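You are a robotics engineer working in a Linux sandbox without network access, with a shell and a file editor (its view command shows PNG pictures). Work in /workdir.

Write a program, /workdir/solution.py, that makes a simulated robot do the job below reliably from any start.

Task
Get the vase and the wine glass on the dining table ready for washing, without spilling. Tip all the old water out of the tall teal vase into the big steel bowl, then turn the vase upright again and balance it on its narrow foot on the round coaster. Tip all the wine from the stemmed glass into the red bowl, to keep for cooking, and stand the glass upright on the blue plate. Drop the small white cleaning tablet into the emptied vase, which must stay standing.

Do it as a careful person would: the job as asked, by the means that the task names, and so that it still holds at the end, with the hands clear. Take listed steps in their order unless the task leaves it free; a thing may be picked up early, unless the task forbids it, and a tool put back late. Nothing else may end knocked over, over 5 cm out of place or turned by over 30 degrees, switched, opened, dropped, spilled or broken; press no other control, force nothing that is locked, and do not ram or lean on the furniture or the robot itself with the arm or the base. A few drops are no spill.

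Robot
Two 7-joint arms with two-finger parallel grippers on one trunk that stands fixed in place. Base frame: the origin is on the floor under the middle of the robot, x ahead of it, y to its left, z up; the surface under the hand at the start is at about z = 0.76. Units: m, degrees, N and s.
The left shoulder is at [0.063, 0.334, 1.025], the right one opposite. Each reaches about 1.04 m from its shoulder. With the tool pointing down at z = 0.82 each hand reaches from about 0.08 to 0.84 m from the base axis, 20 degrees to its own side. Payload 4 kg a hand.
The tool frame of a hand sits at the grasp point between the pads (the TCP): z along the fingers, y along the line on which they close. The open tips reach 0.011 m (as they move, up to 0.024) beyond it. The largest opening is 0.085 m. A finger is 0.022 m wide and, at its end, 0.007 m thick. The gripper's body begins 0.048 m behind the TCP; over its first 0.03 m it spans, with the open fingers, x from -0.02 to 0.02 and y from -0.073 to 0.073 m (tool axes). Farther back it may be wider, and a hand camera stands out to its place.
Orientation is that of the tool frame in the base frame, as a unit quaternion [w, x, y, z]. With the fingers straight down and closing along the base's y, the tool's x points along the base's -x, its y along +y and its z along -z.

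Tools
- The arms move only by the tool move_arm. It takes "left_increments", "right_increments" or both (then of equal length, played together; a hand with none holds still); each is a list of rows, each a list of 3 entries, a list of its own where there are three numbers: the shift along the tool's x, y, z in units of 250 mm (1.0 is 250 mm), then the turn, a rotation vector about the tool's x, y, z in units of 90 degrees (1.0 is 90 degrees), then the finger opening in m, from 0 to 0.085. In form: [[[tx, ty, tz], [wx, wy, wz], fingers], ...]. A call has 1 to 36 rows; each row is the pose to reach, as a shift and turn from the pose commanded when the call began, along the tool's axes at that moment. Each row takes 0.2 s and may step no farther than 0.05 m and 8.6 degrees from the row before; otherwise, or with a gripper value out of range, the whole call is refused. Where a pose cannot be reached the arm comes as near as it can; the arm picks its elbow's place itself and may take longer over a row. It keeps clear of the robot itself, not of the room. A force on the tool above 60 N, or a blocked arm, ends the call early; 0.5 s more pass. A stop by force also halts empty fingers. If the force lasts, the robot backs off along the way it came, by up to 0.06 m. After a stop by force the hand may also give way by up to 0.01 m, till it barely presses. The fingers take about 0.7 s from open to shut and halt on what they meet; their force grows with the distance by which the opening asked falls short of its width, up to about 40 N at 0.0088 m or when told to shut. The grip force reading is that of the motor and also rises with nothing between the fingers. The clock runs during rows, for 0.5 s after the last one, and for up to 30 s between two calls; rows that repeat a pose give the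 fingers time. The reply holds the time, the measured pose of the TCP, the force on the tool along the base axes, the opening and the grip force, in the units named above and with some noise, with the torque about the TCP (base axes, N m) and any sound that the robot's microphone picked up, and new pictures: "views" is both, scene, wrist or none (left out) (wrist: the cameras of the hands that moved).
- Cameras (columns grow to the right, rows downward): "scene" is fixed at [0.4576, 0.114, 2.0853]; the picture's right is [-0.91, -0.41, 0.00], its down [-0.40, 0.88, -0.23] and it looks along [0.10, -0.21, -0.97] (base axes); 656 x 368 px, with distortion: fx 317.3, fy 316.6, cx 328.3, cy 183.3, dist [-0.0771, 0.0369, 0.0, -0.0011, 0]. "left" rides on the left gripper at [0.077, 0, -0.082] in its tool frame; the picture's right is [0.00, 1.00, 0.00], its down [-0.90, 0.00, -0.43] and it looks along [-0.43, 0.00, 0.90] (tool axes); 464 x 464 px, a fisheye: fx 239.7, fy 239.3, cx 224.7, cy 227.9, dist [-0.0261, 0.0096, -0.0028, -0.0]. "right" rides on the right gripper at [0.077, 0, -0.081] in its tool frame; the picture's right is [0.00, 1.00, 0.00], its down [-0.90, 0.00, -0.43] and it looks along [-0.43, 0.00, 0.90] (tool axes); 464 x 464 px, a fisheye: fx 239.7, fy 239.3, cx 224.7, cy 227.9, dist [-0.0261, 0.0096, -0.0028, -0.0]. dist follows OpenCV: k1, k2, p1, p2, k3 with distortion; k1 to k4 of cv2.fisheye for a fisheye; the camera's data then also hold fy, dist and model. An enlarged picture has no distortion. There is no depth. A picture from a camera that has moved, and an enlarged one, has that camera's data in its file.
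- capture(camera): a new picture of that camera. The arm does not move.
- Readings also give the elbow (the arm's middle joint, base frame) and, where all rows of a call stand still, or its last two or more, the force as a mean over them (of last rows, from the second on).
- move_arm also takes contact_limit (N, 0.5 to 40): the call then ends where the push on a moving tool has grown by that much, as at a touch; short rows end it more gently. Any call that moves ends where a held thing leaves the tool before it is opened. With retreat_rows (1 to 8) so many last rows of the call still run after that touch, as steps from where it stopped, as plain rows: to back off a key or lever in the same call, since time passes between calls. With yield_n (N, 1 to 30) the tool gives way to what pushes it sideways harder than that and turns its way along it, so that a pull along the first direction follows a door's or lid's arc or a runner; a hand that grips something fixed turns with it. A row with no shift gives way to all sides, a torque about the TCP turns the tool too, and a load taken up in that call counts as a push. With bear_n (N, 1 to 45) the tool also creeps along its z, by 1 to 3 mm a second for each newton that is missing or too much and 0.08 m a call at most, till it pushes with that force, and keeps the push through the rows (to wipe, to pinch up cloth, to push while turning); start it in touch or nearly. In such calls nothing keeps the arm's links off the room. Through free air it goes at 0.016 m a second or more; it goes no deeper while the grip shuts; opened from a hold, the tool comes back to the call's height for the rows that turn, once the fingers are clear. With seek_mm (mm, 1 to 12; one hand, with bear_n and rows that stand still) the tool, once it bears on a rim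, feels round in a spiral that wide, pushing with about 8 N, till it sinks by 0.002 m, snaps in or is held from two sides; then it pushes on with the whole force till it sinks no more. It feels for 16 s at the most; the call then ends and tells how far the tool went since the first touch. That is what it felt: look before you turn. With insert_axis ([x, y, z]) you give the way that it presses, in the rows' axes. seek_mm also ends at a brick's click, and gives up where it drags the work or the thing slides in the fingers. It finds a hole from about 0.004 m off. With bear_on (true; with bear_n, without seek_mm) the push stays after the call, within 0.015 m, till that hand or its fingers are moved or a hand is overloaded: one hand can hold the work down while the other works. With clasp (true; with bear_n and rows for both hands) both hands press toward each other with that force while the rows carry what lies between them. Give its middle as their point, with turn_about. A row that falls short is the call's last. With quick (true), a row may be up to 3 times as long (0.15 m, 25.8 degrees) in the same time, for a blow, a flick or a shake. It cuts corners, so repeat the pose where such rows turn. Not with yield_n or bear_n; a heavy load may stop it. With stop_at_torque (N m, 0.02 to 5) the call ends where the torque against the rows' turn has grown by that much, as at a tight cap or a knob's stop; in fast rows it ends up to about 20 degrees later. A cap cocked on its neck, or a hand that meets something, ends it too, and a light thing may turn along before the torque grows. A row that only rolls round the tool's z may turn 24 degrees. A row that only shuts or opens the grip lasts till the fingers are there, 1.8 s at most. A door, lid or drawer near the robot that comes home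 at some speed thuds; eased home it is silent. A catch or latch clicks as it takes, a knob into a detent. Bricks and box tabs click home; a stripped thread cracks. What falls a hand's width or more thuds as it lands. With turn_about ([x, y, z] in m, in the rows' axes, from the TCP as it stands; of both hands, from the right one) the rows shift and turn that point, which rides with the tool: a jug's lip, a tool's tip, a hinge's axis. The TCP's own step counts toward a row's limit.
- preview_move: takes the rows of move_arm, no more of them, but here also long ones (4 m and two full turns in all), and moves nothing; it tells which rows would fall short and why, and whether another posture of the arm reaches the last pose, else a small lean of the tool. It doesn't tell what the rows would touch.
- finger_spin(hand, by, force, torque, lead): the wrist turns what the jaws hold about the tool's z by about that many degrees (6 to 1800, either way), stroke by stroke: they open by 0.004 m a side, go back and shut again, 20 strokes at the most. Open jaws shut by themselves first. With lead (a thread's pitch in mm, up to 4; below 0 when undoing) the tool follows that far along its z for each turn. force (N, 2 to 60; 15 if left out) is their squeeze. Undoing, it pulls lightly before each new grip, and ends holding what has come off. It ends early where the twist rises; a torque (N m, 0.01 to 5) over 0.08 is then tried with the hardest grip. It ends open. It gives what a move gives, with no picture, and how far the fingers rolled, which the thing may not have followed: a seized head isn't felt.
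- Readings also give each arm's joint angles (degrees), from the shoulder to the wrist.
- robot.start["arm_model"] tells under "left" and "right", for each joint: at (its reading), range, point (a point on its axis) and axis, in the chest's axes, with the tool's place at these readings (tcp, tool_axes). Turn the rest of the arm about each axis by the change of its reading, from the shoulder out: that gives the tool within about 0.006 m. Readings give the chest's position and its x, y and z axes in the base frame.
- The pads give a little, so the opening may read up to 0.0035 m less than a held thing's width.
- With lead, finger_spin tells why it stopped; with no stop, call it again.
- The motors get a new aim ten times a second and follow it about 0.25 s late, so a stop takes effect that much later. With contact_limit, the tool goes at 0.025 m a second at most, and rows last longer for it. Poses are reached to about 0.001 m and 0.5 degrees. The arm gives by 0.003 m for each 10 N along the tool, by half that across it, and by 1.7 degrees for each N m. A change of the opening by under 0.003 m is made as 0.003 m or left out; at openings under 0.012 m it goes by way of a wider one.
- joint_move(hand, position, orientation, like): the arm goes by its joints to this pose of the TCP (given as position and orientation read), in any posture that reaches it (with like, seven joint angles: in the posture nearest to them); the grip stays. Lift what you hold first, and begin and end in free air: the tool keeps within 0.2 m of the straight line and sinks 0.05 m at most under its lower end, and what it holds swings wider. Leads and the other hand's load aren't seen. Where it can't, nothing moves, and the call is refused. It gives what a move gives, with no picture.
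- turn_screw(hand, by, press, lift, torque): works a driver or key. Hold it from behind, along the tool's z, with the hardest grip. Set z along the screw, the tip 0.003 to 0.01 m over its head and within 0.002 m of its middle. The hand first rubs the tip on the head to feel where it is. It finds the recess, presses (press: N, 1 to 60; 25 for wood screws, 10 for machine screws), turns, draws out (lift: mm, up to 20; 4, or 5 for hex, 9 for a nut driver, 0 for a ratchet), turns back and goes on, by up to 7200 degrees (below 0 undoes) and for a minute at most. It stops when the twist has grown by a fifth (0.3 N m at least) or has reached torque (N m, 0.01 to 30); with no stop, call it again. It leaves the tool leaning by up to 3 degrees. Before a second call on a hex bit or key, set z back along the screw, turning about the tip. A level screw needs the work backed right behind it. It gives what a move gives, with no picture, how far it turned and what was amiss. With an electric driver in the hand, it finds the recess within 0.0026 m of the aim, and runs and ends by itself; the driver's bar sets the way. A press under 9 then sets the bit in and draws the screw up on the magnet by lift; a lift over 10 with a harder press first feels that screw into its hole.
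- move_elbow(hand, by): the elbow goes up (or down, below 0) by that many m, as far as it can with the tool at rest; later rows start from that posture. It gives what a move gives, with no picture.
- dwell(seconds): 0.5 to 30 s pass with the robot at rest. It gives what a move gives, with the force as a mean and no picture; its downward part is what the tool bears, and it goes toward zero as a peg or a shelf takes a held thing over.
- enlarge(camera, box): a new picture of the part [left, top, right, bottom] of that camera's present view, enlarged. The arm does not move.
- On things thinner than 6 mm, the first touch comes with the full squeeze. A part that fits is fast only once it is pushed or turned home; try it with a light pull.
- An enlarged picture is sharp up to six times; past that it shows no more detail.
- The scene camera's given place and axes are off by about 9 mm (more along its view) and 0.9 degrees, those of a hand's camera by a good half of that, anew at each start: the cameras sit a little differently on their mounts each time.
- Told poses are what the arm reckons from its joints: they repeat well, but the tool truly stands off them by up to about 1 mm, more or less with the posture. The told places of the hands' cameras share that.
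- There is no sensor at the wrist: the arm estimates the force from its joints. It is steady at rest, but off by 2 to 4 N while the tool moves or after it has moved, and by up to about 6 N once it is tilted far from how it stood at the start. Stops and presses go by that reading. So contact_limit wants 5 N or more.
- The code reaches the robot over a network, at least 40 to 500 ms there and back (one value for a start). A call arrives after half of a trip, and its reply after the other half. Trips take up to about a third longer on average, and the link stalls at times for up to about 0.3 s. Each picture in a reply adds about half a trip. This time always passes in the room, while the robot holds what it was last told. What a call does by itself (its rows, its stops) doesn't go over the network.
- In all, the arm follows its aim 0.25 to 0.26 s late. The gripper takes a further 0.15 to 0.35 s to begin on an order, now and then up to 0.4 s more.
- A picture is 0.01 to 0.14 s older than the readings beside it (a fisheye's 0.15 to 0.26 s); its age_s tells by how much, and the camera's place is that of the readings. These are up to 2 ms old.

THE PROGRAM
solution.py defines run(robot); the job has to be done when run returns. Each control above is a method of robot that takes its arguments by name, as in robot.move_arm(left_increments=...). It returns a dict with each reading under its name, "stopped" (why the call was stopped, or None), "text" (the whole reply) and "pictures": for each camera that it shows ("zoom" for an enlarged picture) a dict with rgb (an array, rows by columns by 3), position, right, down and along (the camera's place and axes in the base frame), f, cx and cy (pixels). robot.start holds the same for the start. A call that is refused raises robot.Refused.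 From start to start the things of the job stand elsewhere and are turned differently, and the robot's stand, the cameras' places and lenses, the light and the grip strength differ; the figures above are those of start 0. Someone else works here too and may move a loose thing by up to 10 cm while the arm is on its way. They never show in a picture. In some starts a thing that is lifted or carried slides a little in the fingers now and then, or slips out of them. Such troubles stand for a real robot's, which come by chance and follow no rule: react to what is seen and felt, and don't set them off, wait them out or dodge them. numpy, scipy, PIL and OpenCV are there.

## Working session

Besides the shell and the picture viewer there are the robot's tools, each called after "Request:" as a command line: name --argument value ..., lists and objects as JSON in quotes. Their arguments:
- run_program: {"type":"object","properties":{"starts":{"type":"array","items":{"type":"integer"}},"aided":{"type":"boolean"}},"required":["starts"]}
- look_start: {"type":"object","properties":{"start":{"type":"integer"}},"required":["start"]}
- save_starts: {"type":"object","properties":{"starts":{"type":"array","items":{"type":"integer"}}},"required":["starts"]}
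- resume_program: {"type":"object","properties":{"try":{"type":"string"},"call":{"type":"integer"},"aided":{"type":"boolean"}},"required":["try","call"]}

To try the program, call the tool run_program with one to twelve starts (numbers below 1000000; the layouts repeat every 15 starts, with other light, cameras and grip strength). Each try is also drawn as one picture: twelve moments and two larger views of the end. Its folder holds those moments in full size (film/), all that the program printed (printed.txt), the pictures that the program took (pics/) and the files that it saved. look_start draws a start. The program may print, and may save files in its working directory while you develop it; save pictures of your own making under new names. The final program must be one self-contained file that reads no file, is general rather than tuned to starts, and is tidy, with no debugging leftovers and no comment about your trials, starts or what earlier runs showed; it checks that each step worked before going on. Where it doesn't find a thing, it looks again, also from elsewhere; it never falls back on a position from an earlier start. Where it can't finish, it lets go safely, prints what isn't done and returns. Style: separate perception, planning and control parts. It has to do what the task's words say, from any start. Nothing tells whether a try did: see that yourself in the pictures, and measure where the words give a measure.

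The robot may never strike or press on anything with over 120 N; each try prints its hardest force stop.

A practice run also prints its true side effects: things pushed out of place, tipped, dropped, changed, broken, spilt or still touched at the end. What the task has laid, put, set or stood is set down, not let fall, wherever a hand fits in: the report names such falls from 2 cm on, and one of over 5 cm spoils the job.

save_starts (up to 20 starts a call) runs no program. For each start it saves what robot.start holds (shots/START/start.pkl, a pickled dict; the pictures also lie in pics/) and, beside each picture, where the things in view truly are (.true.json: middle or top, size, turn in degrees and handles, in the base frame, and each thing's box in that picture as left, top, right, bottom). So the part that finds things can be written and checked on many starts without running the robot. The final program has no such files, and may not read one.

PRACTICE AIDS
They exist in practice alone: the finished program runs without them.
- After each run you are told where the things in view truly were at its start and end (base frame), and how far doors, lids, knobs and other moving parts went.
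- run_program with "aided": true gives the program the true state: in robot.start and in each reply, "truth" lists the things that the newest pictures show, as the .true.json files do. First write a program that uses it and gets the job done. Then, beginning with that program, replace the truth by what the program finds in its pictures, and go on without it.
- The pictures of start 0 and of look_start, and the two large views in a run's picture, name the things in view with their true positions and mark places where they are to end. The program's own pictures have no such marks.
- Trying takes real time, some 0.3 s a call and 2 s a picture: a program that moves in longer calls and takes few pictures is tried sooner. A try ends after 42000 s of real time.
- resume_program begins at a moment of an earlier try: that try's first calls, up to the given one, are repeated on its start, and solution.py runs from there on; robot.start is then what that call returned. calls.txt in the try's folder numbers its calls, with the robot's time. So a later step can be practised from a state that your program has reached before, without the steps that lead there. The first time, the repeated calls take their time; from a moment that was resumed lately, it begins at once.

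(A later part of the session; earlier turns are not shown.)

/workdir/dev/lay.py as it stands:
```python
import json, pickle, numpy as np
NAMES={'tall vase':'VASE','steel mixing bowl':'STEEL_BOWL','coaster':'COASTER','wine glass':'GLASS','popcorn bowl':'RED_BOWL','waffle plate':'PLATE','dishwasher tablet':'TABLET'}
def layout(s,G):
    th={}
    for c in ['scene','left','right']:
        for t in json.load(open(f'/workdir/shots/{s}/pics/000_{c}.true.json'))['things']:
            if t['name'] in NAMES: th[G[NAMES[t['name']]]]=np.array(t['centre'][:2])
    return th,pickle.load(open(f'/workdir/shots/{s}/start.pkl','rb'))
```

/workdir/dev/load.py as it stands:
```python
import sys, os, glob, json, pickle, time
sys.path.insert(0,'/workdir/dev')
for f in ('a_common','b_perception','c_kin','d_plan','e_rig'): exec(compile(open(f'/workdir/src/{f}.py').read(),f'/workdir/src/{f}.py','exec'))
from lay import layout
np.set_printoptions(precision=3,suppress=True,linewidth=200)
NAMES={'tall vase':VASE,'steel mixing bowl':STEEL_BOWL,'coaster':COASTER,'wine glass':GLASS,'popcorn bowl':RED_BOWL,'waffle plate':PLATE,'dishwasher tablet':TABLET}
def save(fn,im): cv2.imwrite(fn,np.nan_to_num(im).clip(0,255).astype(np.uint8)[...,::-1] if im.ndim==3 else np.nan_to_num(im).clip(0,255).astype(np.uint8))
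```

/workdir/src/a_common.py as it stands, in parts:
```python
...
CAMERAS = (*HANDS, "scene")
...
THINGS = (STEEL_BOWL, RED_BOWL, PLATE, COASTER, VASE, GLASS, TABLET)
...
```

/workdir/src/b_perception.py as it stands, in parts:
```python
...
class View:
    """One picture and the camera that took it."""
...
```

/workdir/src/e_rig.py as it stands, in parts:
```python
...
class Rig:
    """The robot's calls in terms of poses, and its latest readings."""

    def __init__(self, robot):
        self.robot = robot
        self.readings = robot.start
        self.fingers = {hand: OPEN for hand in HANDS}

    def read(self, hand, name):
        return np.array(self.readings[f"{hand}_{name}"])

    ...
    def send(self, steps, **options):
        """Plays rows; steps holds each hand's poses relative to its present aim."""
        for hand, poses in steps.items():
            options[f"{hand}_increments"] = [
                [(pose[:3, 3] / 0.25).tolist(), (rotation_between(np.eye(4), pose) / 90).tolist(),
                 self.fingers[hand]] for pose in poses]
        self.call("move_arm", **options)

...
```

```bash
cd /workdir; grep -v '^   ' runs/014_start40/trace.txt | sed 's/do_chore>//; s/move_arm//; s/  */ /g' | sed -n '12,42p' | cut -c1-260; grep -E 'set_down|!!' runs/014_start12/trace.txt | sed 's/do_chore>//; s/move_arm//; s/  */ /g'| cut -c1-200
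cat >> dev/load.py <<'E'
BYNAME={s.name:s for s in THINGS}
def load(run):
    L=pickle.load(open(glob.glob(f'/workdir/runs/*{run}/log.pkl')[-1],'rb')); mounts={c:np.zeros(6) for c in CAMERAS}; vs=[]
    for i,v in enumerate(L['views']):
        v['picture']['rgb']=cv2.imdecode(v['picture']['rgb'],1); w=View(v['camera'],v['picture'],mounts); w.truth=v['truth']; w.readings=v['readings']; w.index=i; vs.append(w)
    return vs,L['calls'],mounts
def sheet(fn,ims,cols,size=None,labels=None):
    out=[]
    for i,im in enumerate(ims):
        im=np.nan_to_num(im).clip(0,255).astype(np.uint8)
        if im.ndim==2: im=np.dstack([im]*3)
        if size:
            s=size/max(im.shape[:2]); im=cv2.resize(im,None,fx=s,fy=s,interpolation=cv2.INTER_AREA if s<1 else cv2.INTER_CUBIC)[:size,:size]; im=np.pad(im,((0,size-im.shape[0]),(0,size-im.shape[1]),(0,0)))
        im=np.ascontiguousarray(im)
        if labels is not None:
            cv2.putText(im,str(labels[i]),(2,12),0,.42,(0,0,0),3); cv2.putText(im,str(labels[i]),(2,12),0,.42,(255,255,0),1)
        out.append(im)
    out+=[out[0]*0]*(-len(out)%cols); save(fn,np.vstack([np.hstack(out[i:i+cols]) for i in range(0,len(out),cols)]))
E
python3 - <<'E'
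exec(open('/workdir/dev/load.py').read())
vs,calls,m=load('014_start40'); print(len(vs))
sel=[v for v in vs if v.camera!='scene' or v.index in(0,7,22)]
sheet('/tmp/m.png',[v.rgb for v in sel],9,220,[f'{v.index} {v.camera}' for v in sel])
E
```

```text
40.9 pick_up right [0.65 0.269 1.054] J[ 31 55 -3 78 50 -53 -32] op 0.078 25.7 F[ -2.5 0.3 -10.3] twist 0.09 | tilt 0 in hand [-129. -1. -1.]
47.6 empty>bring_to_bowl>carry right [ 0.476 -0.003 1.073] J[ 5 36 2 123 77 -86 -21] op 0.078 26.4 F[ -3. 1.2 -10.7] twist 0.04 | tilt 0 in hand [-129. -0. -3.]
49.0 empty>bring_to_bowl>carry right [ 0.475 -0.003 1.074] J[ 5 36 2 122 77 -87 -22] op 0.078 25.5 F[ -3.4 0.7 -12.2] twist 0.07 | tilt 0 in hand [-130. -1. -3.]
51.9 empty left [0.42 0.41 1.29] J[-39 -8 2 81 -34 89 60] op 0.0 21.0 F[-0.2 -0.3 2.4] twist 0.06 | tilt 0 in hand [-130. -1. -3.]
62.6 empty>travel joint_move left [0.578 0.057 1.18 ] J[ -4 44 -1 73 97 -101 28] op 0.0 21.3 F[-1. -2.3 2.8] twist 0.11 | tilt 0 in hand [-130. -1. -3.]
65.8 empty>travel left [0.576 0.057 0.86 ] J[ -3 76 1 73 101 -98 60] op 0.0 21.2 F[-0.3 -2.3 2.8] twist 0.15 | tilt 0 in hand [-130. 0. -3.]
67.8 empty left [ 0.558 -0.022 0.86 ] J[ 4 75 -2 77 96 -92 62] op 0.0 20.8 F[ 0.5 -1.7 2.5] twist 0.12 | tilt 0 in hand [-130. -1. -3.]
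69.6 empty>lay_fingers_on left [ 0.54 -0.017 0.86 ] J[ 4 73 -1 82 96 -91 65] op 0.0 21.6 F[ 0.4 -1.7 2.6] twist 0.12 | tilt 0 in hand [-130. -1. -3.]
70.7 empty>lay_fingers_on dwell twist 0.12 | tilt 0 in hand [-130. -1. -3.]
72.1 empty>lay_fingers_on left [ 0.535 -0.015 0.86 ] J[ 4 73 -1 83 96 -91 66] op 0.0 20.9 F[ 0.6 -1.4 3.8] twist 0.15 | tilt 0 in hand [-130. -1. -2.]
73.2 empty>lay_fingers_on dwell twist 0.16 | tilt 0 in hand [-130. -1. -2.]
74.6 empty>lay_fingers_on left [ 0.533 -0.016 0.86 ] J[ 3 73 -2 83 96 -91 66] op 0.0 20.6 F[ 2.5 -1.7 2.4] twist 0.44 | tilt 0 in hand [-130. -1. -2.]
75.7 empty>lay_fingers_on dwell twist 0.54 | tilt 1 in hand [-130. -0. -3.]
79.5 empty>tip_out left [ 0.534 -0.015 0.851] J[ 4 74 0 83 95 -92 16] op 0.0 21.1 F[ 5.1 -3.3 -1.8] right [ 0.657 -0.034 1.037] J[ 0 54 1 86 82 -85 -90] op 0.078 25.9 F[-9.4 1. -6.1] twist 0.32 | tilt 50 in hand [-131. 1. -4.]
84.7 empty>tip_out left [ 0.532 -0.016 0.934] J[ 4 64 0 88 94 -93 -23] op 0.0 21.4 F[-1.9 -1.6 -7.9] right [ 0.739 -0.049 1.015] J[ -2 64 0 64 85 -84 -137] op 0.078 25.9 F[-1.7 1.5 -1. ] twist 0.50 | tilt 84 in hand [-130. 2. -4.]
89.5 empty>tip_out left [ 0.532 -0.016 1.044] J[ 5 51 1 89 94 -94 -69] op 0.0 21.0 F[-2.8 -0.7 -3. ] right [ 0.747 -0.051 0.988] J[ -3 68 0 62 85 -84 -170] op 0.0775 25.9 F[ 1.7 -0.8 -3.3] twist 0.33 | tilt 120 in hand [-130. -1. -4.]
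94.1 empty>tip_out dwell twist 0.33 | tilt 120 in hand [-130. -1. -4.]
101.5 empty>tip_out left [ 0.533 -0.017 0.86 ] J[ 4 73 -1 83 96 -91 66] op 0.0 21.4 F[ 0. -2.5 2.3] right [ 0.475 -0.003 1.073] J[ 5 36 2 123 77 -86 -21] op 0.0775 25.8 F[-1.9 0.9 -9.6] twist 0.23 | tilt 1 in hand [-129. -2. -4.]
103.9 empty left [0.577 0.058 0.859] J[ -3 76 1 73 101 -98 60] op 0.0 21.0 F[ 0.9 -1.6 2.9] twist -0.09 | tilt 1 in hand [-129. -3. -4.]
107.1 empty>park>travel left [0.578 0.058 1.181] J[ -4 44 -1 73 97 -101 28] op 0.0 21.3 F[ 0.8 -0.9 1.9] twist -0.10 | tilt 1 in hand [-130. -3. -4.]
115.3 empty>park>travel joint_move left [0.42 0.41 1.29] J[ -40 -8 0 80 146 -89 -119] op 0.0 20.9 F[-0.1 -1. 2.6] twist 0.14 | tilt 1 in hand [-129. -3. -4.]
117.5 empty>park left [0.42 0.409 1.29 ] J[ -40 -8 0 80 146 -89 -120] op 0.0853 0.0 F[-0.3 0.7 3. ] twist 0.13 | tilt 1 in hand [-129. -3. -4.]
120.7 put_on_stand>carry_over>carry right [ 0.417 -0.061 1.101] J[ -4 31 4 122 96 -95 -26] op 0.0772 25.5 F[-2.6 -0.3 -8. ] twist 0.14 | tilt 1 in hand [-129. -3. -4.]
122.0 put_on_stand>carry_over>carry right [ 0.416 -0.059 1.101] J[ -4 32 4 122 95 -95 -26] op 0.0772 25.5 F[-1.7 1.2 -8.9] twist 0.14 | tilt 1 in hand [-130. -2. -4.]
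124.7 put_on_stand>set_down right [ 0.417 -0.06 1.066] J[ -3 37 5 123 95 -95 -20] op 0.0772 25.9 F[-2.9 0.7 -8.2] twist 0.16 | tilt 1 in hand [-130. -2. -4.]
 !! stopped in row 17 (right hand): the force on the tool changed by as much as was asked; the commanded pose now lies on the row's line, as far along as the tool got
128.7 put_on_stand>set_down right [ 0.416 -0.06 1.042] J[ -4 40 4 124 96 -94 -15] op 0.0772 26.0 F[-2.9 1.9 -5.3] twist 0.05 | tilt 1 in hand [-129. -2. -4.]
130.3 put_on_stand>set_down>let_go right [ 0.416 -0.06 1.042] J[ -4 40 4 124 96 -94 -15] op 0.0853 0.1 F[-2. 2.5 0.6]
133.3 put_on_stand>set_down>let_go right [ 0.416 -0.125 1.042] J[-12 41 7 122 105 -99 -16] op 0.0853 0.0 F[-2.8 0.3 1. ]
138.0 pick_up>close_in>travel right [ 0.415 -0.126 1.181] J[ -11 22 7 116 102 -104 -40] op 0.0853 0.1 F[-3. 2.3 -0.1]
140.5 pick_up>close_in>travel joint_move right [ 0.603 -0.296 1.18 ] J[-29 35 0 77 108 -98 -65] op 0.0853 0.0 F[-2.8 1.2 0.9]
132.6 put_on_stand>set_down right [ 0.325 -0.053 1.067] J[ 0 34 7 131 104 -98 -13] op 0.0785 20.3 F[-0.5 1.8 -7.4] twist -0.10 | tilt 1 in hand [-130. 1. -4.]
 !! stopped in row 17 (right hand): the force on the tool changed by as much as was asked; the commanded pose now lies on the row's line, as far along as the tool got
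136.6 put_on_stand>set_down right [ 0.325 -0.054 1.042] J[ 0 39 8 131 104 -97 -8] op 0.0785 21.3 F[-0.4 0.4 -4.2] twist -0.09 | tilt 1 in hand [-130. 1. -4.]
138.1 put_on_stand>set_down>let_go right [ 0.325 -0.054 1.042] J[ 0 39 8 131 104 -97 -8] op 0.0853 0.2 F[-0.9 0.9 0.5]
141.1 put_on_stand>set_down>let_go right [ 0.336 -0.118 1.042] J[ -8 40 10 127 114 -102 -9] op 0.0853 0.0 F[-1.9 0.9 0. ]
217.9 put_on_stand>set_down right [ 0.46 -0.356 0.91 ] J[-45 51 4 115 114 -84 -12] op 0.076 20.0 F[-1. 1.6 -1.1] twist -0.23 | tilt 0 in hand [-25. 0. 8.]
 !! stopped in row 17 (right hand): the force on the tool changed by as much as was asked; the commanded pose now lies on the row's line, as far along as the tool got
221.9 put_on_stand>set_down right [ 0.461 -0.356 0.886] J[-45 54 3 114 114 -83 -10] op 0.076 20.2 F[-0.7 1.7 0.2] twist -0.07 | tilt 0 in hand [-25. -0. 8.]
223.4 put_on_stand>set_down>let_go right [ 0.461 -0.356 0.886] J[-45 54 3 114 114 -83 -10] op 0.0853 0.1 F[-0.4 1.7 0.2]
226.4 put_on_stand>set_down>let_go right [ 0.433 -0.413 0.902] J[-51 53 6 110 121 -89 -13] op 0.0853 0.0 F[0. 1.3 0.2]
66
```

View /tmp/m.png

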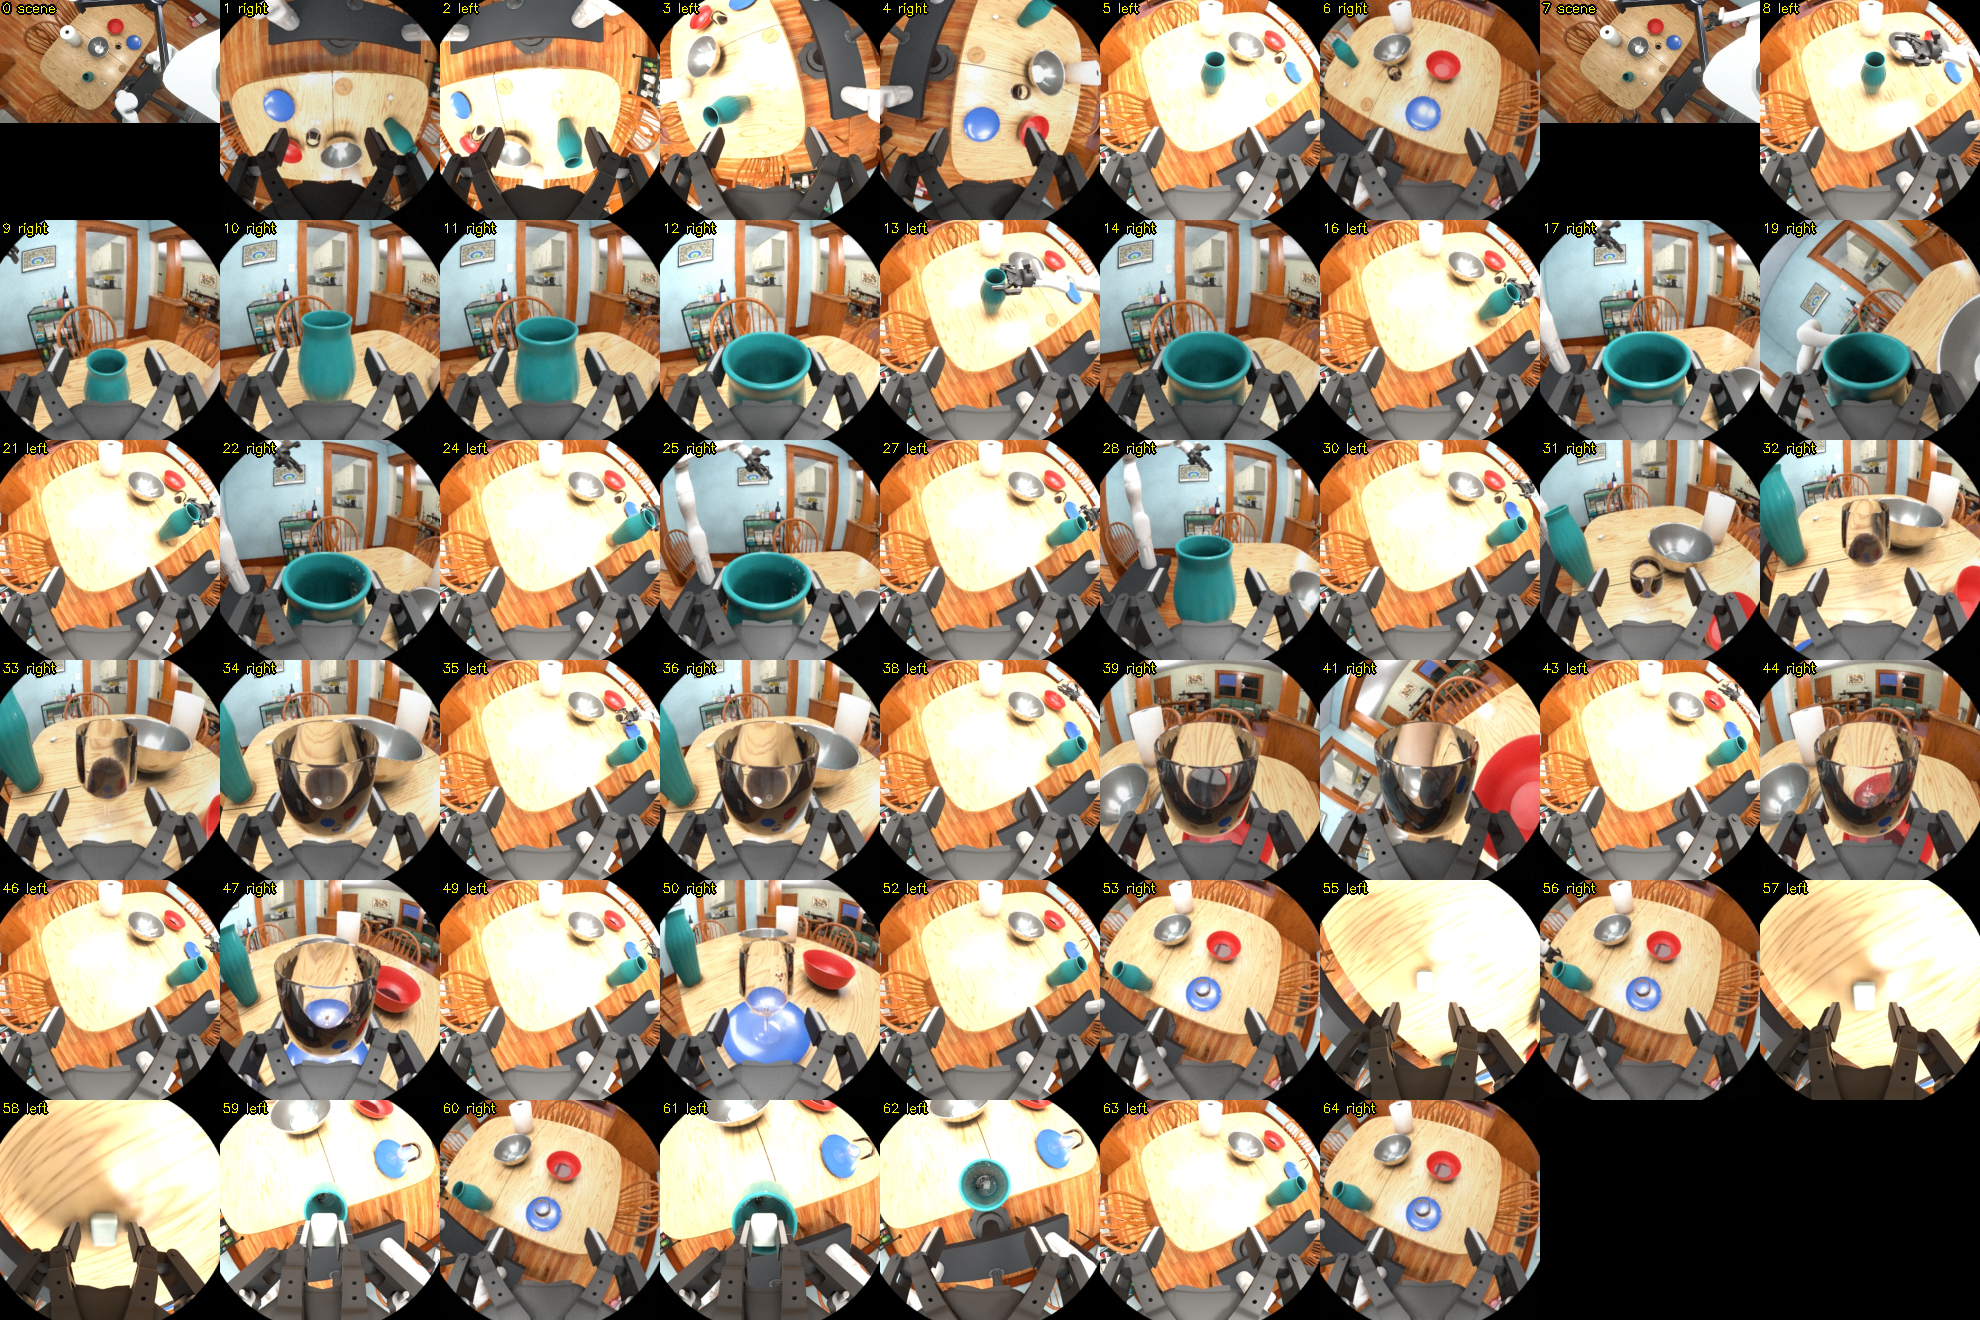

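Request:
run_program --starts '[13,0,1,2,3,4,5,6]' --aided true

```text
start 13: the program ran to its end; ended at 301 s after 147 calls; force stops 0; side effects: none; picture: runs/015_start13/film.png
truly, at the start (base frame, m): tall vase middle [0.459, 0.176, 0.905], turned -175.0 degrees; steel mixing bowl middle [0.761, 0.036, 0.822], turned 79.0 degrees; coaster middle [0.456, -0.07, 0.763], turned -120.0 degrees; wine glass middle [0.489, -0.236, 0.855], turned -122.0 degrees; popcorn bowl middle [0.803, -0.314, 0.806], turned -175.0 degrees; waffle plate middle [0.547, -0.451, 0.773], turned -172.0 degrees; dishwasher tablet middle [0.636, 0.269, 0.768], turned 40.0 degrees
truly, at the end (base frame, m): tall vase middle [0.458, -0.066, 0.912], turned 151.0 degrees; steel mixing bowl middle [0.761, 0.036, 0.822], turned 79.0 degrees; coaster middle [0.456, -0.071, 0.763], turned -120.0 degrees; wine glass middle [0.548, -0.451, 0.86], turned -152.0 degrees; popcorn bowl middle [0.803, -0.314, 0.806], turned -175.0 degrees; waffle plate middle [0.547, -0.451, 0.773], turned -172.0 degrees; dishwasher tablet middle [0.46, -0.067, 0.783], turned -27.0 degrees

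start 0: the program ran to its end; ended at 347 s after 185 calls; force stops 1, the hardest at 60 N; side effects: none; picture: runs/015_start0/film.png
truly, at the start (base frame, m): tall vase middle [0.386, 0.092, 0.905], turned 103.0 degrees; steel mixing bowl middle [0.734, -0.052, 0.822], turned -88.0 degrees; coaster middle [0.422, -0.097, 0.763], turned -13.0 degrees; wine glass middle [0.548, -0.253, 0.855], turned 44.0 degrees; popcorn bowl middle [0.779, -0.435, 0.806], turned 179.0 degrees; waffle plate middle [0.524, -0.475, 0.773], turned -161.0 degrees; dishwasher tablet middle [0.443, 0.321, 0.768], turned -73.0 degrees
truly, at the end (base frame, m): tall vase middle [0.421, -0.104, 0.912], turned 94.0 degrees; steel mixing bowl middle [0.734, -0.052, 0.822], turned -88.0 degrees; coaster middle [0.422, -0.097, 0.763], turned -13.0 degrees; wine glass middle [0.523, -0.474, 0.86], turned 12.0 degrees; popcorn bowl middle [0.779, -0.435, 0.806], turned 179.0 degrees; waffle plate middle [0.524, -0.475, 0.773], turned -161.0 degrees
Starting this step again: stopped in row 4 (left hand): the force on the tool passed its limit at 60 N (the readings are from after the stop); the commanded pose is now the measured one
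Starting this step again: the tablet has left the fingers

start 1: the program ran to its end; ended at 328 s after 172 calls; force stops 0; side effects: none; picture: runs/015_start1/film.png
truly, at the start (base frame, m): tall vase middle [0.671, 0.239, 0.905], turned 179.0 degrees; steel mixing bowl middle [0.638, -0.078, 0.822], turned 0.0 degrees; coaster middle [0.412, 0.03, 0.763], turned 124.0 degrees; wine glass middle [0.577, -0.305, 0.855], turned -52.0 degrees; popcorn bowl middle [0.81, -0.378, 0.806], turned -99.0 degrees; waffle plate middle [0.558, -0.485, 0.773], turned 179.0 degrees; dishwasher tablet middle [0.431, 0.183, 0.768], turned 25.0 degrees
truly, at the end (base frame, m): tall vase middle [0.403, 0.023, 0.912], turned 124.0 degrees; steel mixing bowl middle [0.638, -0.078, 0.822], turned 0.0 degrees; coaster middle [0.412, 0.03, 0.763], turned 124.0 degrees; wine glass middle [0.547, -0.483, 0.86], turned -86.0 degrees; popcorn bowl middle [0.81, -0.378, 0.806], turned -99.0 degrees; waffle plate middle [0.558, -0.485, 0.773], turned 179.0 degrees
TRUTH MOVED vase [0.408, 0.026, 0.914] -> [0.403, 0.023, 0.912] tilt 0 at 134.5
Starting this step again: stopped in row 7 (right hand): the held thing left the tool; the commanded pose is now the measured one
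TRUTH MOVED wine glass [0.569, -0.299, 0.856] -> [0.563, -0.298, 0.856] tilt 2 at 182.1
TRUTH MOVED wine glass [0.568, -0.297, 0.856] -> [0.564, -0.303, 0.856] tilt 2 at 197.0
TRUTH MOVED wine glass [0.564, -0.303, 0.856] -> [0.568, -0.298, 0.856] tilt 2 at 197.0
TRUTH MOVED wine glass [0.564, -0.297, 0.856] -> [0.564, -0.304, 0.856] tilt 2 at 199.6
TRUTH MOVED wine glass [0.553, -0.48, 0.861] -> [0.547, -0.483, 0.86] tilt 0 at 261.6

start 2: the program ran to its end; ended at 333 s after 153 calls; force stops 0; side effects: none; picture: runs/015_start2/film.png
truly, at the start (base frame, m): tall vase middle [0.511, 0.016, 0.905], turned -171.0 degrees; steel mixing bowl middle [0.728, -0.167, 0.822], turned 87.0 degrees; coaster middle [0.322, -0.136, 0.763], turned -170.0 degrees; wine glass middle [0.399, -0.348, 0.855], turned 64.0 degrees; popcorn bowl middle [0.71, -0.566, 0.806], turned 4.0 degrees; waffle plate middle [0.388, -0.516, 0.773], turned -3.0 degrees; dishwasher tablet middle [0.671, 0.058, 0.768], turned -128.0 degrees
truly, at the end (base frame, m): tall vase middle [0.32, -0.139, 0.912], turned -62.0 degrees; steel mixing bowl middle [0.728, -0.167, 0.822], turned 87.0 degrees; coaster middle [0.322, -0.136, 0.763], turned -170.0 degrees; wine glass middle [0.391, -0.515, 0.86], turned 34.0 degrees; popcorn bowl middle [0.71, -0.566, 0.806], turned 4.0 degrees; waffle plate middle [0.388, -0.516, 0.773], turned -3.0 degrees; dishwasher tablet middle [0.315, -0.134, 0.783], turned -125.0 degrees

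start 3: the program ran to its end; ended at 277 s after 148 calls; force stops 0; side effects: none; picture: runs/015_start3/film.png
truly, at the start (base frame, m): tall vase middle [0.686, 0.228, 0.905], turned 20.0 degrees; steel mixing bowl middle [0.682, -0.003, 0.822], turned -88.0 degrees; coaster middle [0.444, 0.025, 0.763], turned 107.0 degrees; wine glass middle [0.718, -0.203, 0.855], turned -19.0 degrees; popcorn bowl middle [0.809, -0.381, 0.806], turned 19.0 degrees; waffle plate middle [0.512, -0.451, 0.773], turned -59.0 degrees; dishwasher tablet middle [0.708, 0.335, 0.768], turned -179.0 degrees
truly, at the end (base frame, m): tall vase middle [0.442, 0.027, 0.912], turned -24.0 degrees; steel mixing bowl middle [0.682, -0.003, 0.822], turned -88.0 degrees; coaster middle [0.444, 0.025, 0.763], turned 107.0 degrees; wine glass middle [0.511, -0.45, 0.86], turned -25.0 degrees; popcorn bowl middle [0.809, -0.381, 0.806], turned 19.0 degrees; waffle plate middle [0.512, -0.451, 0.773], turned -59.0 degrees; dishwasher tablet middle [0.443, 0.03, 0.783], turned -175.0 degrees

start 4: the program ran to its end; ended at 395 s after 183 calls; force stops 0; side effects: none; picture: runs/015_start4/film.png
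truly, at the start (base frame, m): tall vase middle [0.522, 0.041, 0.905], turned -135.0 degrees; steel mixing bowl middle [0.781, -0.153, 0.822], turned 89.0 degrees; coaster middle [0.526, -0.12, 0.763], turned 73.0 degrees; wine glass middle [0.547, -0.284, 0.855], turned 169.0 degrees; popcorn bowl middle [0.726, -0.508, 0.806], turned -102.0 degrees; waffle plate middle [0.45, -0.507, 0.773], turned 13.0 degrees; dishwasher tablet middle [0.582, 0.225, 0.768], turned 140.0 degrees
truly, at the end (base frame, m): tall vase middle [0.526, -0.12, 0.912], turned -164.0 degrees; steel mixing bowl middle [0.781, -0.153, 0.822], turned 89.0 degrees; coaster middle [0.526, -0.12, 0.763], turned 73.0 degrees; wine glass middle [0.451, -0.518, 0.86], turned 127.0 degrees; popcorn bowl middle [0.726, -0.508, 0.806], turned -102.0 degrees; waffle plate middle [0.45, -0.507, 0.773], turned 13.0 degrees
TRUTH MOVED vase [0.529, -0.121, 0.914] -> [0.537, -0.125, 0.912] tilt 0 at 151.2
Starting this step again: the vase is not on the coaster
TRUTH MOVED wine glass [0.456, -0.509, 0.861] -> [0.451, -0.518, 0.86] tilt 0 at 322.8

start 5: the program ran to its end; ended at 527 s after 279 calls; force stops 0; side effects: wine glass tipped; spilled 37 ml or g; something was spilt; picture: runs/015_start5/film.png
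truly, at the start (base frame, m): tall vase middle [0.657, 0.128, 0.905], turned -87.0 degrees; steel mixing bowl middle [0.733, -0.167, 0.822], turned 88.0 degrees; coaster middle [0.497, -0.188, 0.763], turned -9.0 degrees; wine glass middle [0.402, -0.309, 0.855], turned 78.0 degrees; popcorn bowl middle [0.691, -0.55, 0.806], turned -26.0 degrees; waffle plate middle [0.41, -0.486, 0.773], turned -171.0 degrees; dishwasher tablet middle [0.526, 0.098, 0.768], turned 61.0 degrees
truly, at the end (base frame, m): tall vase middle [0.492, -0.189, 0.912], turned -18.0 degrees; steel mixing bowl middle [0.733, -0.167, 0.822], turned 88.0 degrees; coaster middle [0.497, -0.189, 0.763], turned -9.0 degrees; wine glass middle [0.433, -0.158, 0.796], turned -174.0 degrees; popcorn bowl middle [0.691, -0.55, 0.806], turned -26.0 degrees; waffle plate middle [0.41, -0.486, 0.773], turned -171.0 degrees; dishwasher tablet middle [0.507, -0.2, 0.783], turned -28.0 degrees
Starting this step again: stopped in row 6 (right hand): the held thing left the tool; the commanded pose is now the measured one
Starting this step again: stopped in row 7 (right hand): the held thing left the tool; the commanded pose is now the measured one
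TRUTH MOVED wine glass [0.378, -0.301, 0.856] -> [0.383, -0.306, 0.856] tilt 2 at 233.6
TRUTH MOVED wine glass [0.383, -0.306, 0.856] -> [0.377, -0.302, 0.856] tilt 2 at 233.6
TRUTH MOVED wine glass [0.377, -0.302, 0.856] -> [0.381, -0.309, 0.856] tilt 2 at 240.7
TRUTH MOVED wine glass [0.383, -0.306, 0.856] -> [0.377, -0.302, 0.856] tilt 2 at 242.9
TRUTH MOVED wine glass [0.377, -0.303, 0.856] -> [0.38, -0.309, 0.856] tilt 2 at 249.0
Starting this step again: stopped in row 6 (right hand): the held thing left the tool; the commanded pose is now the measured one
Starting this step again: the fingers missed the wine glass
Starting this step again: the fingers missed the wine glass
Starting this step again: the fingers missed the wine glass

start 6: the program ran to its end; ended at 336 s after 183 calls; force stops 0; side effects: none; picture: runs/015_start6/film.png
truly, at the start (base frame, m): tall vase middle [0.379, 0.238, 0.905], turned -84.0 degrees; steel mixing bowl middle [0.782, -0.052, 0.822], turned 91.0 degrees; coaster middle [0.539, -0.068, 0.763], turned 141.0 degrees; wine glass middle [0.485, -0.248, 0.855], turned 84.0 degrees; popcorn bowl middle [0.736, -0.409, 0.806], turned -6.0 degrees; waffle plate middle [0.479, -0.418, 0.773], turned 96.0 degrees; dishwasher tablet middle [0.584, 0.337, 0.768], turned -48.0 degrees
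truly, at the end (base frame, m): tall vase middle [0.539, -0.071, 0.912], turned 136.0 degrees; steel mixing bowl middle [0.782, -0.052, 0.822], turned 91.0 degrees; coaster middle [0.539, -0.068, 0.763], turned 141.0 degrees; wine glass middle [0.477, -0.421, 0.86], turned 55.0 degrees; popcorn bowl middle [0.736, -0.409, 0.806], turned -6.0 degrees; waffle plate middle [0.479, -0.418, 0.773], turned 96.0 degrees; dishwasher tablet middle [0.557, -0.072, 0.783], turned 8.0 degrees
TRUTH MOVED vase [0.55, -0.07, 0.914] -> [0.56, -0.071, 0.912] tilt 0 at 131.6
Starting this step again: the vase is not on the coaster
```

```bash
cd /workdir && cat > dev/tr.sh <<'E'
#!/bin/bash
# dev/tr.sh run t0 t1 : compact trace
grep -v '^   ' /workdir/runs/*$1/trace.txt | awk -v a=${2:-0} -v b=${3:-9999} '{ if ($1+0>0) t=$1+0; if (t>=a && t<=b) print }' | sed -E 's/do_chore>//; s/move_arm//; s/^([0-9.]+) [a-z_>]*>([a-z_]+) /\1 \2 /; s/J\[[^]]*\]//g; s/; the commanded.*//; s/  */ /g; s/\. / /g' | cut -c1-${W:-200}
E
chmod +x dev/tr.sh; echo START1; dev/tr.sh 015_start1 33 135 | grep -v -E 'dwell|travel|park'; dev/tr.sh 015_start1 160 172;  dev/tr.sh 015_start1 205 262; echo START0; grep -B4 -A2 '60 N' runs/015_start0/trace.txt | cut -c1-200
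```

```text
START1
33.3 close_in left [0.64 0.276 1.034] op 0.0852 0.0 F[-0.5 4.1 -2.4]
36.5 close_in left [0.673 0.237 1.035] op 0.0852 0.1 F[ 0.1 3.8 -3 ]
38.1 close_in left [0.672 0.237 1.033] op 0.0852 0.1 F[ 0.7 2.3 -2.6]
39.8 pick_up left [0.672 0.237 1.034] op 0.0777 28.8 F[-0.7 2.6 -2.5]
41.7 pick_up left [0.673 0.238 1.056] op 0.0777 29.4 F[ 0.4 2.6 -2.2] twist 0.16 | tilt 0 in hand [-151 1 -3.]
47.6 carry left [0.531 0.074 1.188] op 0.0771 29.3 F[ 0.9 2.7 -12 ] twist -0.08 | tilt 2 in hand [-155 1 3.]
52.5 carry left [ 0.326 -0.025 1.067] op 0.0771 28.5 F[-1.7 1.4 -9 ] twist -0.10 | tilt 2 in hand [-155 0 3.]
54.0 carry left [ 0.328 -0.025 1.069] op 0.0771 28.9 F[ -1.1 2 -10.1] twist 0.09 | tilt 2 in hand [-155 1 2.]
56.9 empty right [ 0.421 -0.49 1.29 ] op 0.0 23.5 F[ 1 -1 -2.9] twist 0.05 | tilt 2 in hand [-154 1 3.]
72.8 empty right [ 0.411 -0.037 0.855] op 0.0 23.0 F[ 1.3 -3.7 -3.2] twist 0.05 | tilt 2 in hand [-154 1 3.]
74.7 lay_fingers_on right [ 0.392 -0.034 0.854] op 0.0 23.6 F[ 1.5 -1.4 -2.5] twist -0.21 | tilt 2 in hand [-154 1 2.]
77.3 lay_fingers_on right [ 0.388 -0.034 0.854] op 0.0 23.6 F[ 5.5 -3.5 -4.8] twist -0.60 | tilt 3 in hand [-155 1 2.]
82.4 tip_out left [ 0.507 -0.058 1.02 ] op 0.0771 28.8 F[-6.6 5.1 -5.8] right [ 0.388 -0.034 0.832] op 0.0 23.1 F[ 5.9 -5 -7.3] twist -0.21 | tilt 51 in hand [-154 1 4.]
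87.7 tip_out left [ 0.59 -0.071 1.014] op 0.0771 28.7 F[-6.5 2.8 -0.8] right [ 0.387 -0.034 0.929] op 0.0 23.5 F[ 5.4 -2.3 -12.3] twist 0.01 | tilt 86 in hand [-154 1 4.]
92.6 tip_out left [ 0.599 -0.073 0.991] op 0.0771 28.5 F[2 2.7 0.3] right [ 0.385 -0.033 1.043] op 0.0 23.3 F[ -1.3 -1.3 -11.6] twist -0.38 | tilt 121 in hand [-154 1 3.]
104.7 tip_out left [ 0.325 -0.024 1.067] op 0.0771 29.4 F[-2.1 3 -8.7] right [ 0.387 -0.032 0.857] op 0.0 23.9 F[ 3.9 -3.9 -5.4] twist -0.47 | tilt 3 in hand [-155 4 3.]
107.2 empty right [ 0.402 -0.116 0.869] op 0.0 23.6 F[ 1.2 -4.3 -2.8] twist 0.08 | tilt 3 in hand [-155 3 3.]
124.8 carry left [0.412 0.028 1.1 ] op 0.0771 29.2 F[-3.3 1.7 -9.6] twist -0.04 | tilt 3 in hand [-155 4 4.]
126.4 carry left [0.411 0.028 1.101] op 0.0771 29.4 F[ -2.2 2.1 -10.6] twist -0.06 | tilt 3 in hand [-155 4 4.]
129.3 set_down left [0.411 0.028 1.069] op 0.0771 29.3 F[-0.9 0.5 0.5] twist -0.11 | tilt 2 in hand [-155 4 4.]
 !! stopped in row 4 (left hand): the force on the tool changed by as much as was asked
130.8 set_down left [0.412 0.028 1.069] op 0.0771 29.2 F[-1 0.6 -2.6] twist 0.02 | tilt 3 in hand [-155 4 4.]
 !! stopped in row 5 (left hand): the force on the tool changed by as much as was asked
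132.4 set_down left [0.412 0.028 1.069] op 0.0771 28.8 F[-1.8 0.8 -3.9] twist 0.06 | tilt 2 in hand [-155 4 3.]
TRUTH MOVED vase [0.408, 0.026, 0.914] -> [0.403, 0.023, 0.912] tilt 0 at 134.5
134.5 let_go left [0.412 0.028 1.069] op 0.0852 0.1 F[-2.4 1.8 -0.2]
161.8 close_in right [ 0.553 -0.347 0.893] op 0.0852 0.1 F[ 2.4 -2.7 -4.9]
165.0 close_in right [ 0.577 -0.305 0.881] op 0.0852 0.1 F[ 0.9 -2.4 -2.9]
166.6 close_in right [ 0.577 -0.305 0.881] op 0.0852 0.0 F[ 1 -3.2 -4 ]
168.8 pick_up right [ 0.577 -0.306 0.881] op 0.0753 17.5 F[ 0.5 -3.2 -4 ]
170.7 pick_up right [ 0.577 -0.305 0.901] op 0.0753 16.8 F[ 1 -2.1 -6.4] twist 0.29 | tilt 0 in hand [-25 -0 7.]
 !! stopped in row 7 (right hand): the held thing left the tool
206.1 pick_up right [ 0.565 -0.301 0.881] op 0.0771 23.5 F[-0.6 -3.6 -3.7]
208.0 pick_up right [ 0.565 -0.301 0.901] op 0.0771 22.6 F[ 1.2 -2.8 -7.2] twist 0.47 | tilt 0 in hand [-43 -1 14.]
214.3 carry right [ 0.837 -0.423 1.001] op 0.0759 16.6 F[ 0.8 -2.6 -4.6] twist 0.18 | tilt 3 in hand [-45 -2 13.]
215.8 carry right [ 0.836 -0.422 1.002] op 0.0759 16.5 F[ 0.7 -2.5 -4.5] twist 0.18 | tilt 3 in hand [-45 -2 13.]
220.3 tip_out right [ 0.857 -0.459 0.943] op 0.0759 16.7 F[ 1.9 -0.3 -5.2] twist 0.14 | tilt 47 in hand [-45 -1 13.]
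225.7 tip_out right [ 0.856 -0.457 0.961] op 0.0759 16.8 F[ 1.9 -2 -6.3] twist 0.07 | tilt 85 in hand [-46 -1 13.]
230.8 tip_out right [ 0.84 -0.429 0.975] op 0.0747 16.9 F[ 2.4 0.1 -5.1] twist 0.26 | tilt 121 in hand [-47 -1 12.]
235.4 tip_out dwell twist 0.26 | tilt 121 in hand [-48 -1 12.]
243.2 tip_out right [ 0.836 -0.422 1.003] op 0.0747 16.0 F[ 1.5 -1.8 -5.6] twist 0.26 | tilt 4 in hand [-46 -2 11.]
249.1 carry right [ 0.558 -0.484 0.945] op 0.0747 15.8 F[ 2.2 -2.8 -5.4] twist 0.27 | tilt 3 in hand [-46 -2 12.]
250.5 carry right [ 0.558 -0.485 0.947] op 0.0747 16.3 F[ 1.2 -2.9 -4.6] twist 0.21 | tilt 4 in hand [-46 -2 12.]
253.4 set_down right [ 0.558 -0.484 0.91 ] op 0.0747 16.2 F[-1.8 -1.1 -4.6] twist 0.28 | tilt 3 in hand [-46 -2 12.]
 !! stopped in row 6 (right hand): the force on the tool changed by as much as was asked
255.2 set_down right [ 0.557 -0.485 0.909] op 0.0747 16.5 F[ 0.1 -2 -4 ] twist 0.35 | tilt 3 in hand [-46 -2 11.]
 !! stopped in row 5 (right hand): the force on the tool changed by as much as was asked
256.9 set_down right [ 0.557 -0.485 0.909] op 0.0747 16.0 F[ 0.4 -2.5 -3.8] twist 0.34 | tilt 3 in hand [-46 -2 12.]
258.5 let_go right [ 0.557 -0.484 0.909] op 0.0852 0.1 F[ 0.1 -2 -4.9]
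TRUTH MOVED wine glass [0.553, -0.48, 0.861] -> [0.547, -0.483, 0.86] tilt 0 at 261.6
261.6 let_go right [ 0.509 -0.525 0.925] op 0.0852 0.0 F[ 1 -2.1 -5 ]
START0
253.6 do_tablet>pick_tablet>close_in move_arm left [0.443 0.321 0.785] J[   1   34    0  118   -1   28 -107] op 0.0524 0.0 F[1.1 0.8 0.4]
   find tablet [58] [0.443 0.321 0.76 ] err [0. 0. 0.]
255.3 do_tablet>pick_tablet>close_in move_arm left [0.444 0.321 0.786] J[   1   34    0  118   -1   28 -107] op 0.0524 0.2 F[0.8 0.6 0. ]
257.7 do_tablet>pick_tablet move_arm left [0.444 0.321 0.787] J[   1   34    0  118   -1   28 -107] op 0.0252 19.3 F[ 1.   0.6 -0.1]
  !! move_arm stopped in row 4 (left hand): the force on the tool passed its limit at 60 N (the readings are from after the stop); the commanded pose is now the measured one
259.0 do_tablet>pick_tablet move_arm left [0.443 0.322 0.798] J[   2   32    1  118   -1   30 -107] op 0.0257 0.1 F[1.  0.5 0.6]
   find steel bowl [59, 60, 61] [ 0.734 -0.052  0.76 ] err [0. 0. 0.]
```

```bash
cd /workdir && echo START5; dev/tr.sh 015_start5 150 330 | grep -B3 -A1 'left the tool'; echo START6;  dev/tr.sh 015_start6 30 132 | grep -v -E 'dwell|travel|park' | grep twist | sed -E 's/ (left|right) .* op/ op/'; echo START4;  dev/tr.sh 015_start4 30 152 | grep -v -E 'dwell|travel|park' | grep twist | sed -E 's/ (left|right) .* op/ op/'
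```

```text
START5
217.3 close_in right [ 0.402 -0.309 0.881] op 0.0853 0.0 F[-1.5 1.9 0.3]
219.7 pick_up right [ 0.402 -0.309 0.881] op 0.0745 22.2 F[-1.6 1.8 0.1]
221.5 pick_up right [ 0.402 -0.309 0.9 ] op 0.0745 21.9 F[ 0.8 -0.3 -4.1] twist 0.13 | tilt 0 in hand [-25 -0 6.]
 !! stopped in row 7 (right hand): the held thing left the tool
224.3 carry right [ 0.402 -0.309 0.998] op 0.0684 0.2 F[1.2 1.9 0.3] twist 0.43 | tilt 1 in hand [-139 -23 33.]
--
256.3 close_in right [ 0.377 -0.303 0.881] op 0.0853 0.1 F[ 1.4 -1.2 -2.1]
258.0 pick_up right [ 0.377 -0.303 0.881] op 0.0739 22.4 F[ 1.8 -1.1 -2.3]
259.8 pick_up right [ 0.377 -0.303 0.901] op 0.0739 22.8 F[ 1.6 -0.1 -5.1] twist 0.23 | tilt 1 in hand [-25 1 5.]
 !! stopped in row 6 (right hand): the held thing left the tool
262.4 carry right [ 0.376 -0.303 0.98 ] op 0.0693 0.0 F[-0.4 1.1 -1.9] twist 0.24 | tilt 28 in hand [-102 -18 89.]
START6
39.9 pick_up op 0.0771 0.1 F[-0.4 -1.4 2.6] twist -0.17 | tilt 0 in hand [-156 -0 -2.]
44.4 carry op 0.0771 28.5 F[-0.8 -3.5 -9 ] twist 0.30 | tilt 3 in hand [-154 -0 8.]
45.7 carry op 0.0771 29.3 F[-0.8 -3 -9 ] twist 0.03 | tilt 4 in hand [-154 -0 8.]
48.4 empty op 0.0 22.6 F[-0.4 -0.7 -0.3] twist 0.05 | tilt 4 in hand [-154 -1 8.]
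64.3 empty op 0.0 23.4 F[-0.4 -0.1 0.3] twist 0.05 | tilt 4 in hand [-154 -1 8.]
66.1 lay_fingers_on op 0.0 23.6 F[-0.5 -1.1 0.7] twist 0.06 | tilt 4 in hand [-154 -0 8.]
68.5 lay_fingers_on op 0.0 23.0 F[ 2.2 -0.7 -1 ] twist 0.50 | tilt 3 in hand [-154 0 7.]
73.4 tip_out op 0.0771 28.9 F[-6.1 -1.3 -2.4] twist 0.08 | tilt 50 in hand [-154 0 7.]
78.3 tip_out op 0.0771 28.7 F[-0.1 -0.9 1.7] twist 0.32 | tilt 85 in hand [-154 -1 6.]
83.1 tip_out op 0.0771 29.0 F[ 2.9 -3.3 3.1] twist 0.67 | tilt 121 in hand [-154 -1 6.]
95.0 tip_out op 0.0771 28.9 F[-1 -2.8 -8.6] twist 0.36 | tilt 3 in hand [-155 -3 6.]
97.3 empty op 0.0 23.4 F[-1.1 -0.5 1.4] twist 0.25 | tilt 3 in hand [-155 -3 7.]
117.6 carry op 0.0771 28.7 F[-1.4 -1.3 -8.9] twist 0.34 | tilt 3 in hand [-155 -2 8.]
122.8 carry op 0.0771 29.0 F[-1.5 -1.6 -8.8] twist 0.20 | tilt 4 in hand [-155 -2 10.]
124.1 carry op 0.0771 28.3 F[-1.5 -1.6 -8.7] twist 0.22 | tilt 4 in hand [-155 -3 9.]
126.5 set_down op 0.0771 28.8 F[ 1.2 -1.1 2 ] twist 0.33 | tilt 4 in hand [-155 -3 7.]
128.1 set_down op 0.0771 29.2 F[ 0 -1.7 -3.9] twist 0.37 | tilt 4 in hand [-155 -2 7.]
129.6 set_down op 0.0771 28.5 F[-0.8 -1.8 -4.4] twist 0.40 | tilt 4 in hand [-155 -3 8.]
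START4
45.9 pick_up op 0.0775 21.6 F[ -1.1 3.1 -10.7] twist -0.11 | tilt 0 in hand [-129 -0 -1.]
53.1 carry op 0.0775 21.6 F[ -2.4 1.5 -14.2] twist -0.33 | tilt 1 in hand [-130 2 -4.]
54.6 carry op 0.0775 21.7 F[ -2.6 1.2 -13.3] twist -0.29 | tilt 1 in hand [-130 1 -3.]
58.0 empty op 0.0 17.6 F[ 2.8 -0.7 0.2] twist -0.31 | tilt 1 in hand [-130 1 -3.]
77.3 empty op 0.0 17.8 F[ 0.7 -1.6 -0.5] twist -0.25 | tilt 0 in hand [-130 1 -2.]
79.2 lay_fingers_on op 0.0 17.8 F[ 0 -1.3 -0.5] twist -0.25 | tilt 0 in hand [-130 1 -3.]
81.9 lay_fingers_on op 0.0 17.8 F[ 2.3 -2.7 -1.7] twist 0.13 | tilt 0 in hand [-130 1 -3.]
87.1 tip_out op 0.0775 21.8 F[-6.9 3.3 -7.7] twist -0.09 | tilt 49 in hand [-131 2 -4.]
92.7 tip_out op 0.0772 21.2 F[-1.1 -0.5 -3.6] twist 0.01 | tilt 84 in hand [-131 1 -5.]
97.8 tip_out op 0.0763 21.2 F[ 0.9 0.5 -5.4] twist -0.08 | tilt 119 in hand [-129 0 -5.]
110.0 tip_out op 0.0763 21.4 F[ -3.1 0.5 -11.5] twist -0.27 | tilt 1 in hand [-129 -0 -5.]
112.6 empty op 0.0 18.0 F[ 0.6 -2.9 -0.6] twist -0.28 | tilt 1 in hand [-129 -0 -6.]
133.3 carry op 0.0769 22.4 F[-2.3 -0.6 -9.6] twist -0.22 | tilt 4 in hand [-135 -0 0.]
138.4 carry op 0.0769 22.2 F[ 0.4 2.6 -8.6] twist -0.13 | tilt 4 in hand [-136 -1 1.]
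139.9 carry op 0.0769 21.8 F[-0.1 2.3 -7.8] twist -0.12 | tilt 4 in hand [-136 -1 1.]
143.3 set_down op 0.0769 21.1 F[-0.7 3 -7.5] twist -0.08 | tilt 4 in hand [-136 -0 1.]
146.5 set_down op 0.0769 21.6 F[ 0.4 1.3 -3.7] twist 0.04 | tilt 4 in hand [-135 -1 0.]
148.3 set_down op 0.0769 21.8 F[-0.1 1.1 -2.8] twist -0.02 | tilt 4 in hand [-136 -1 0.]
```

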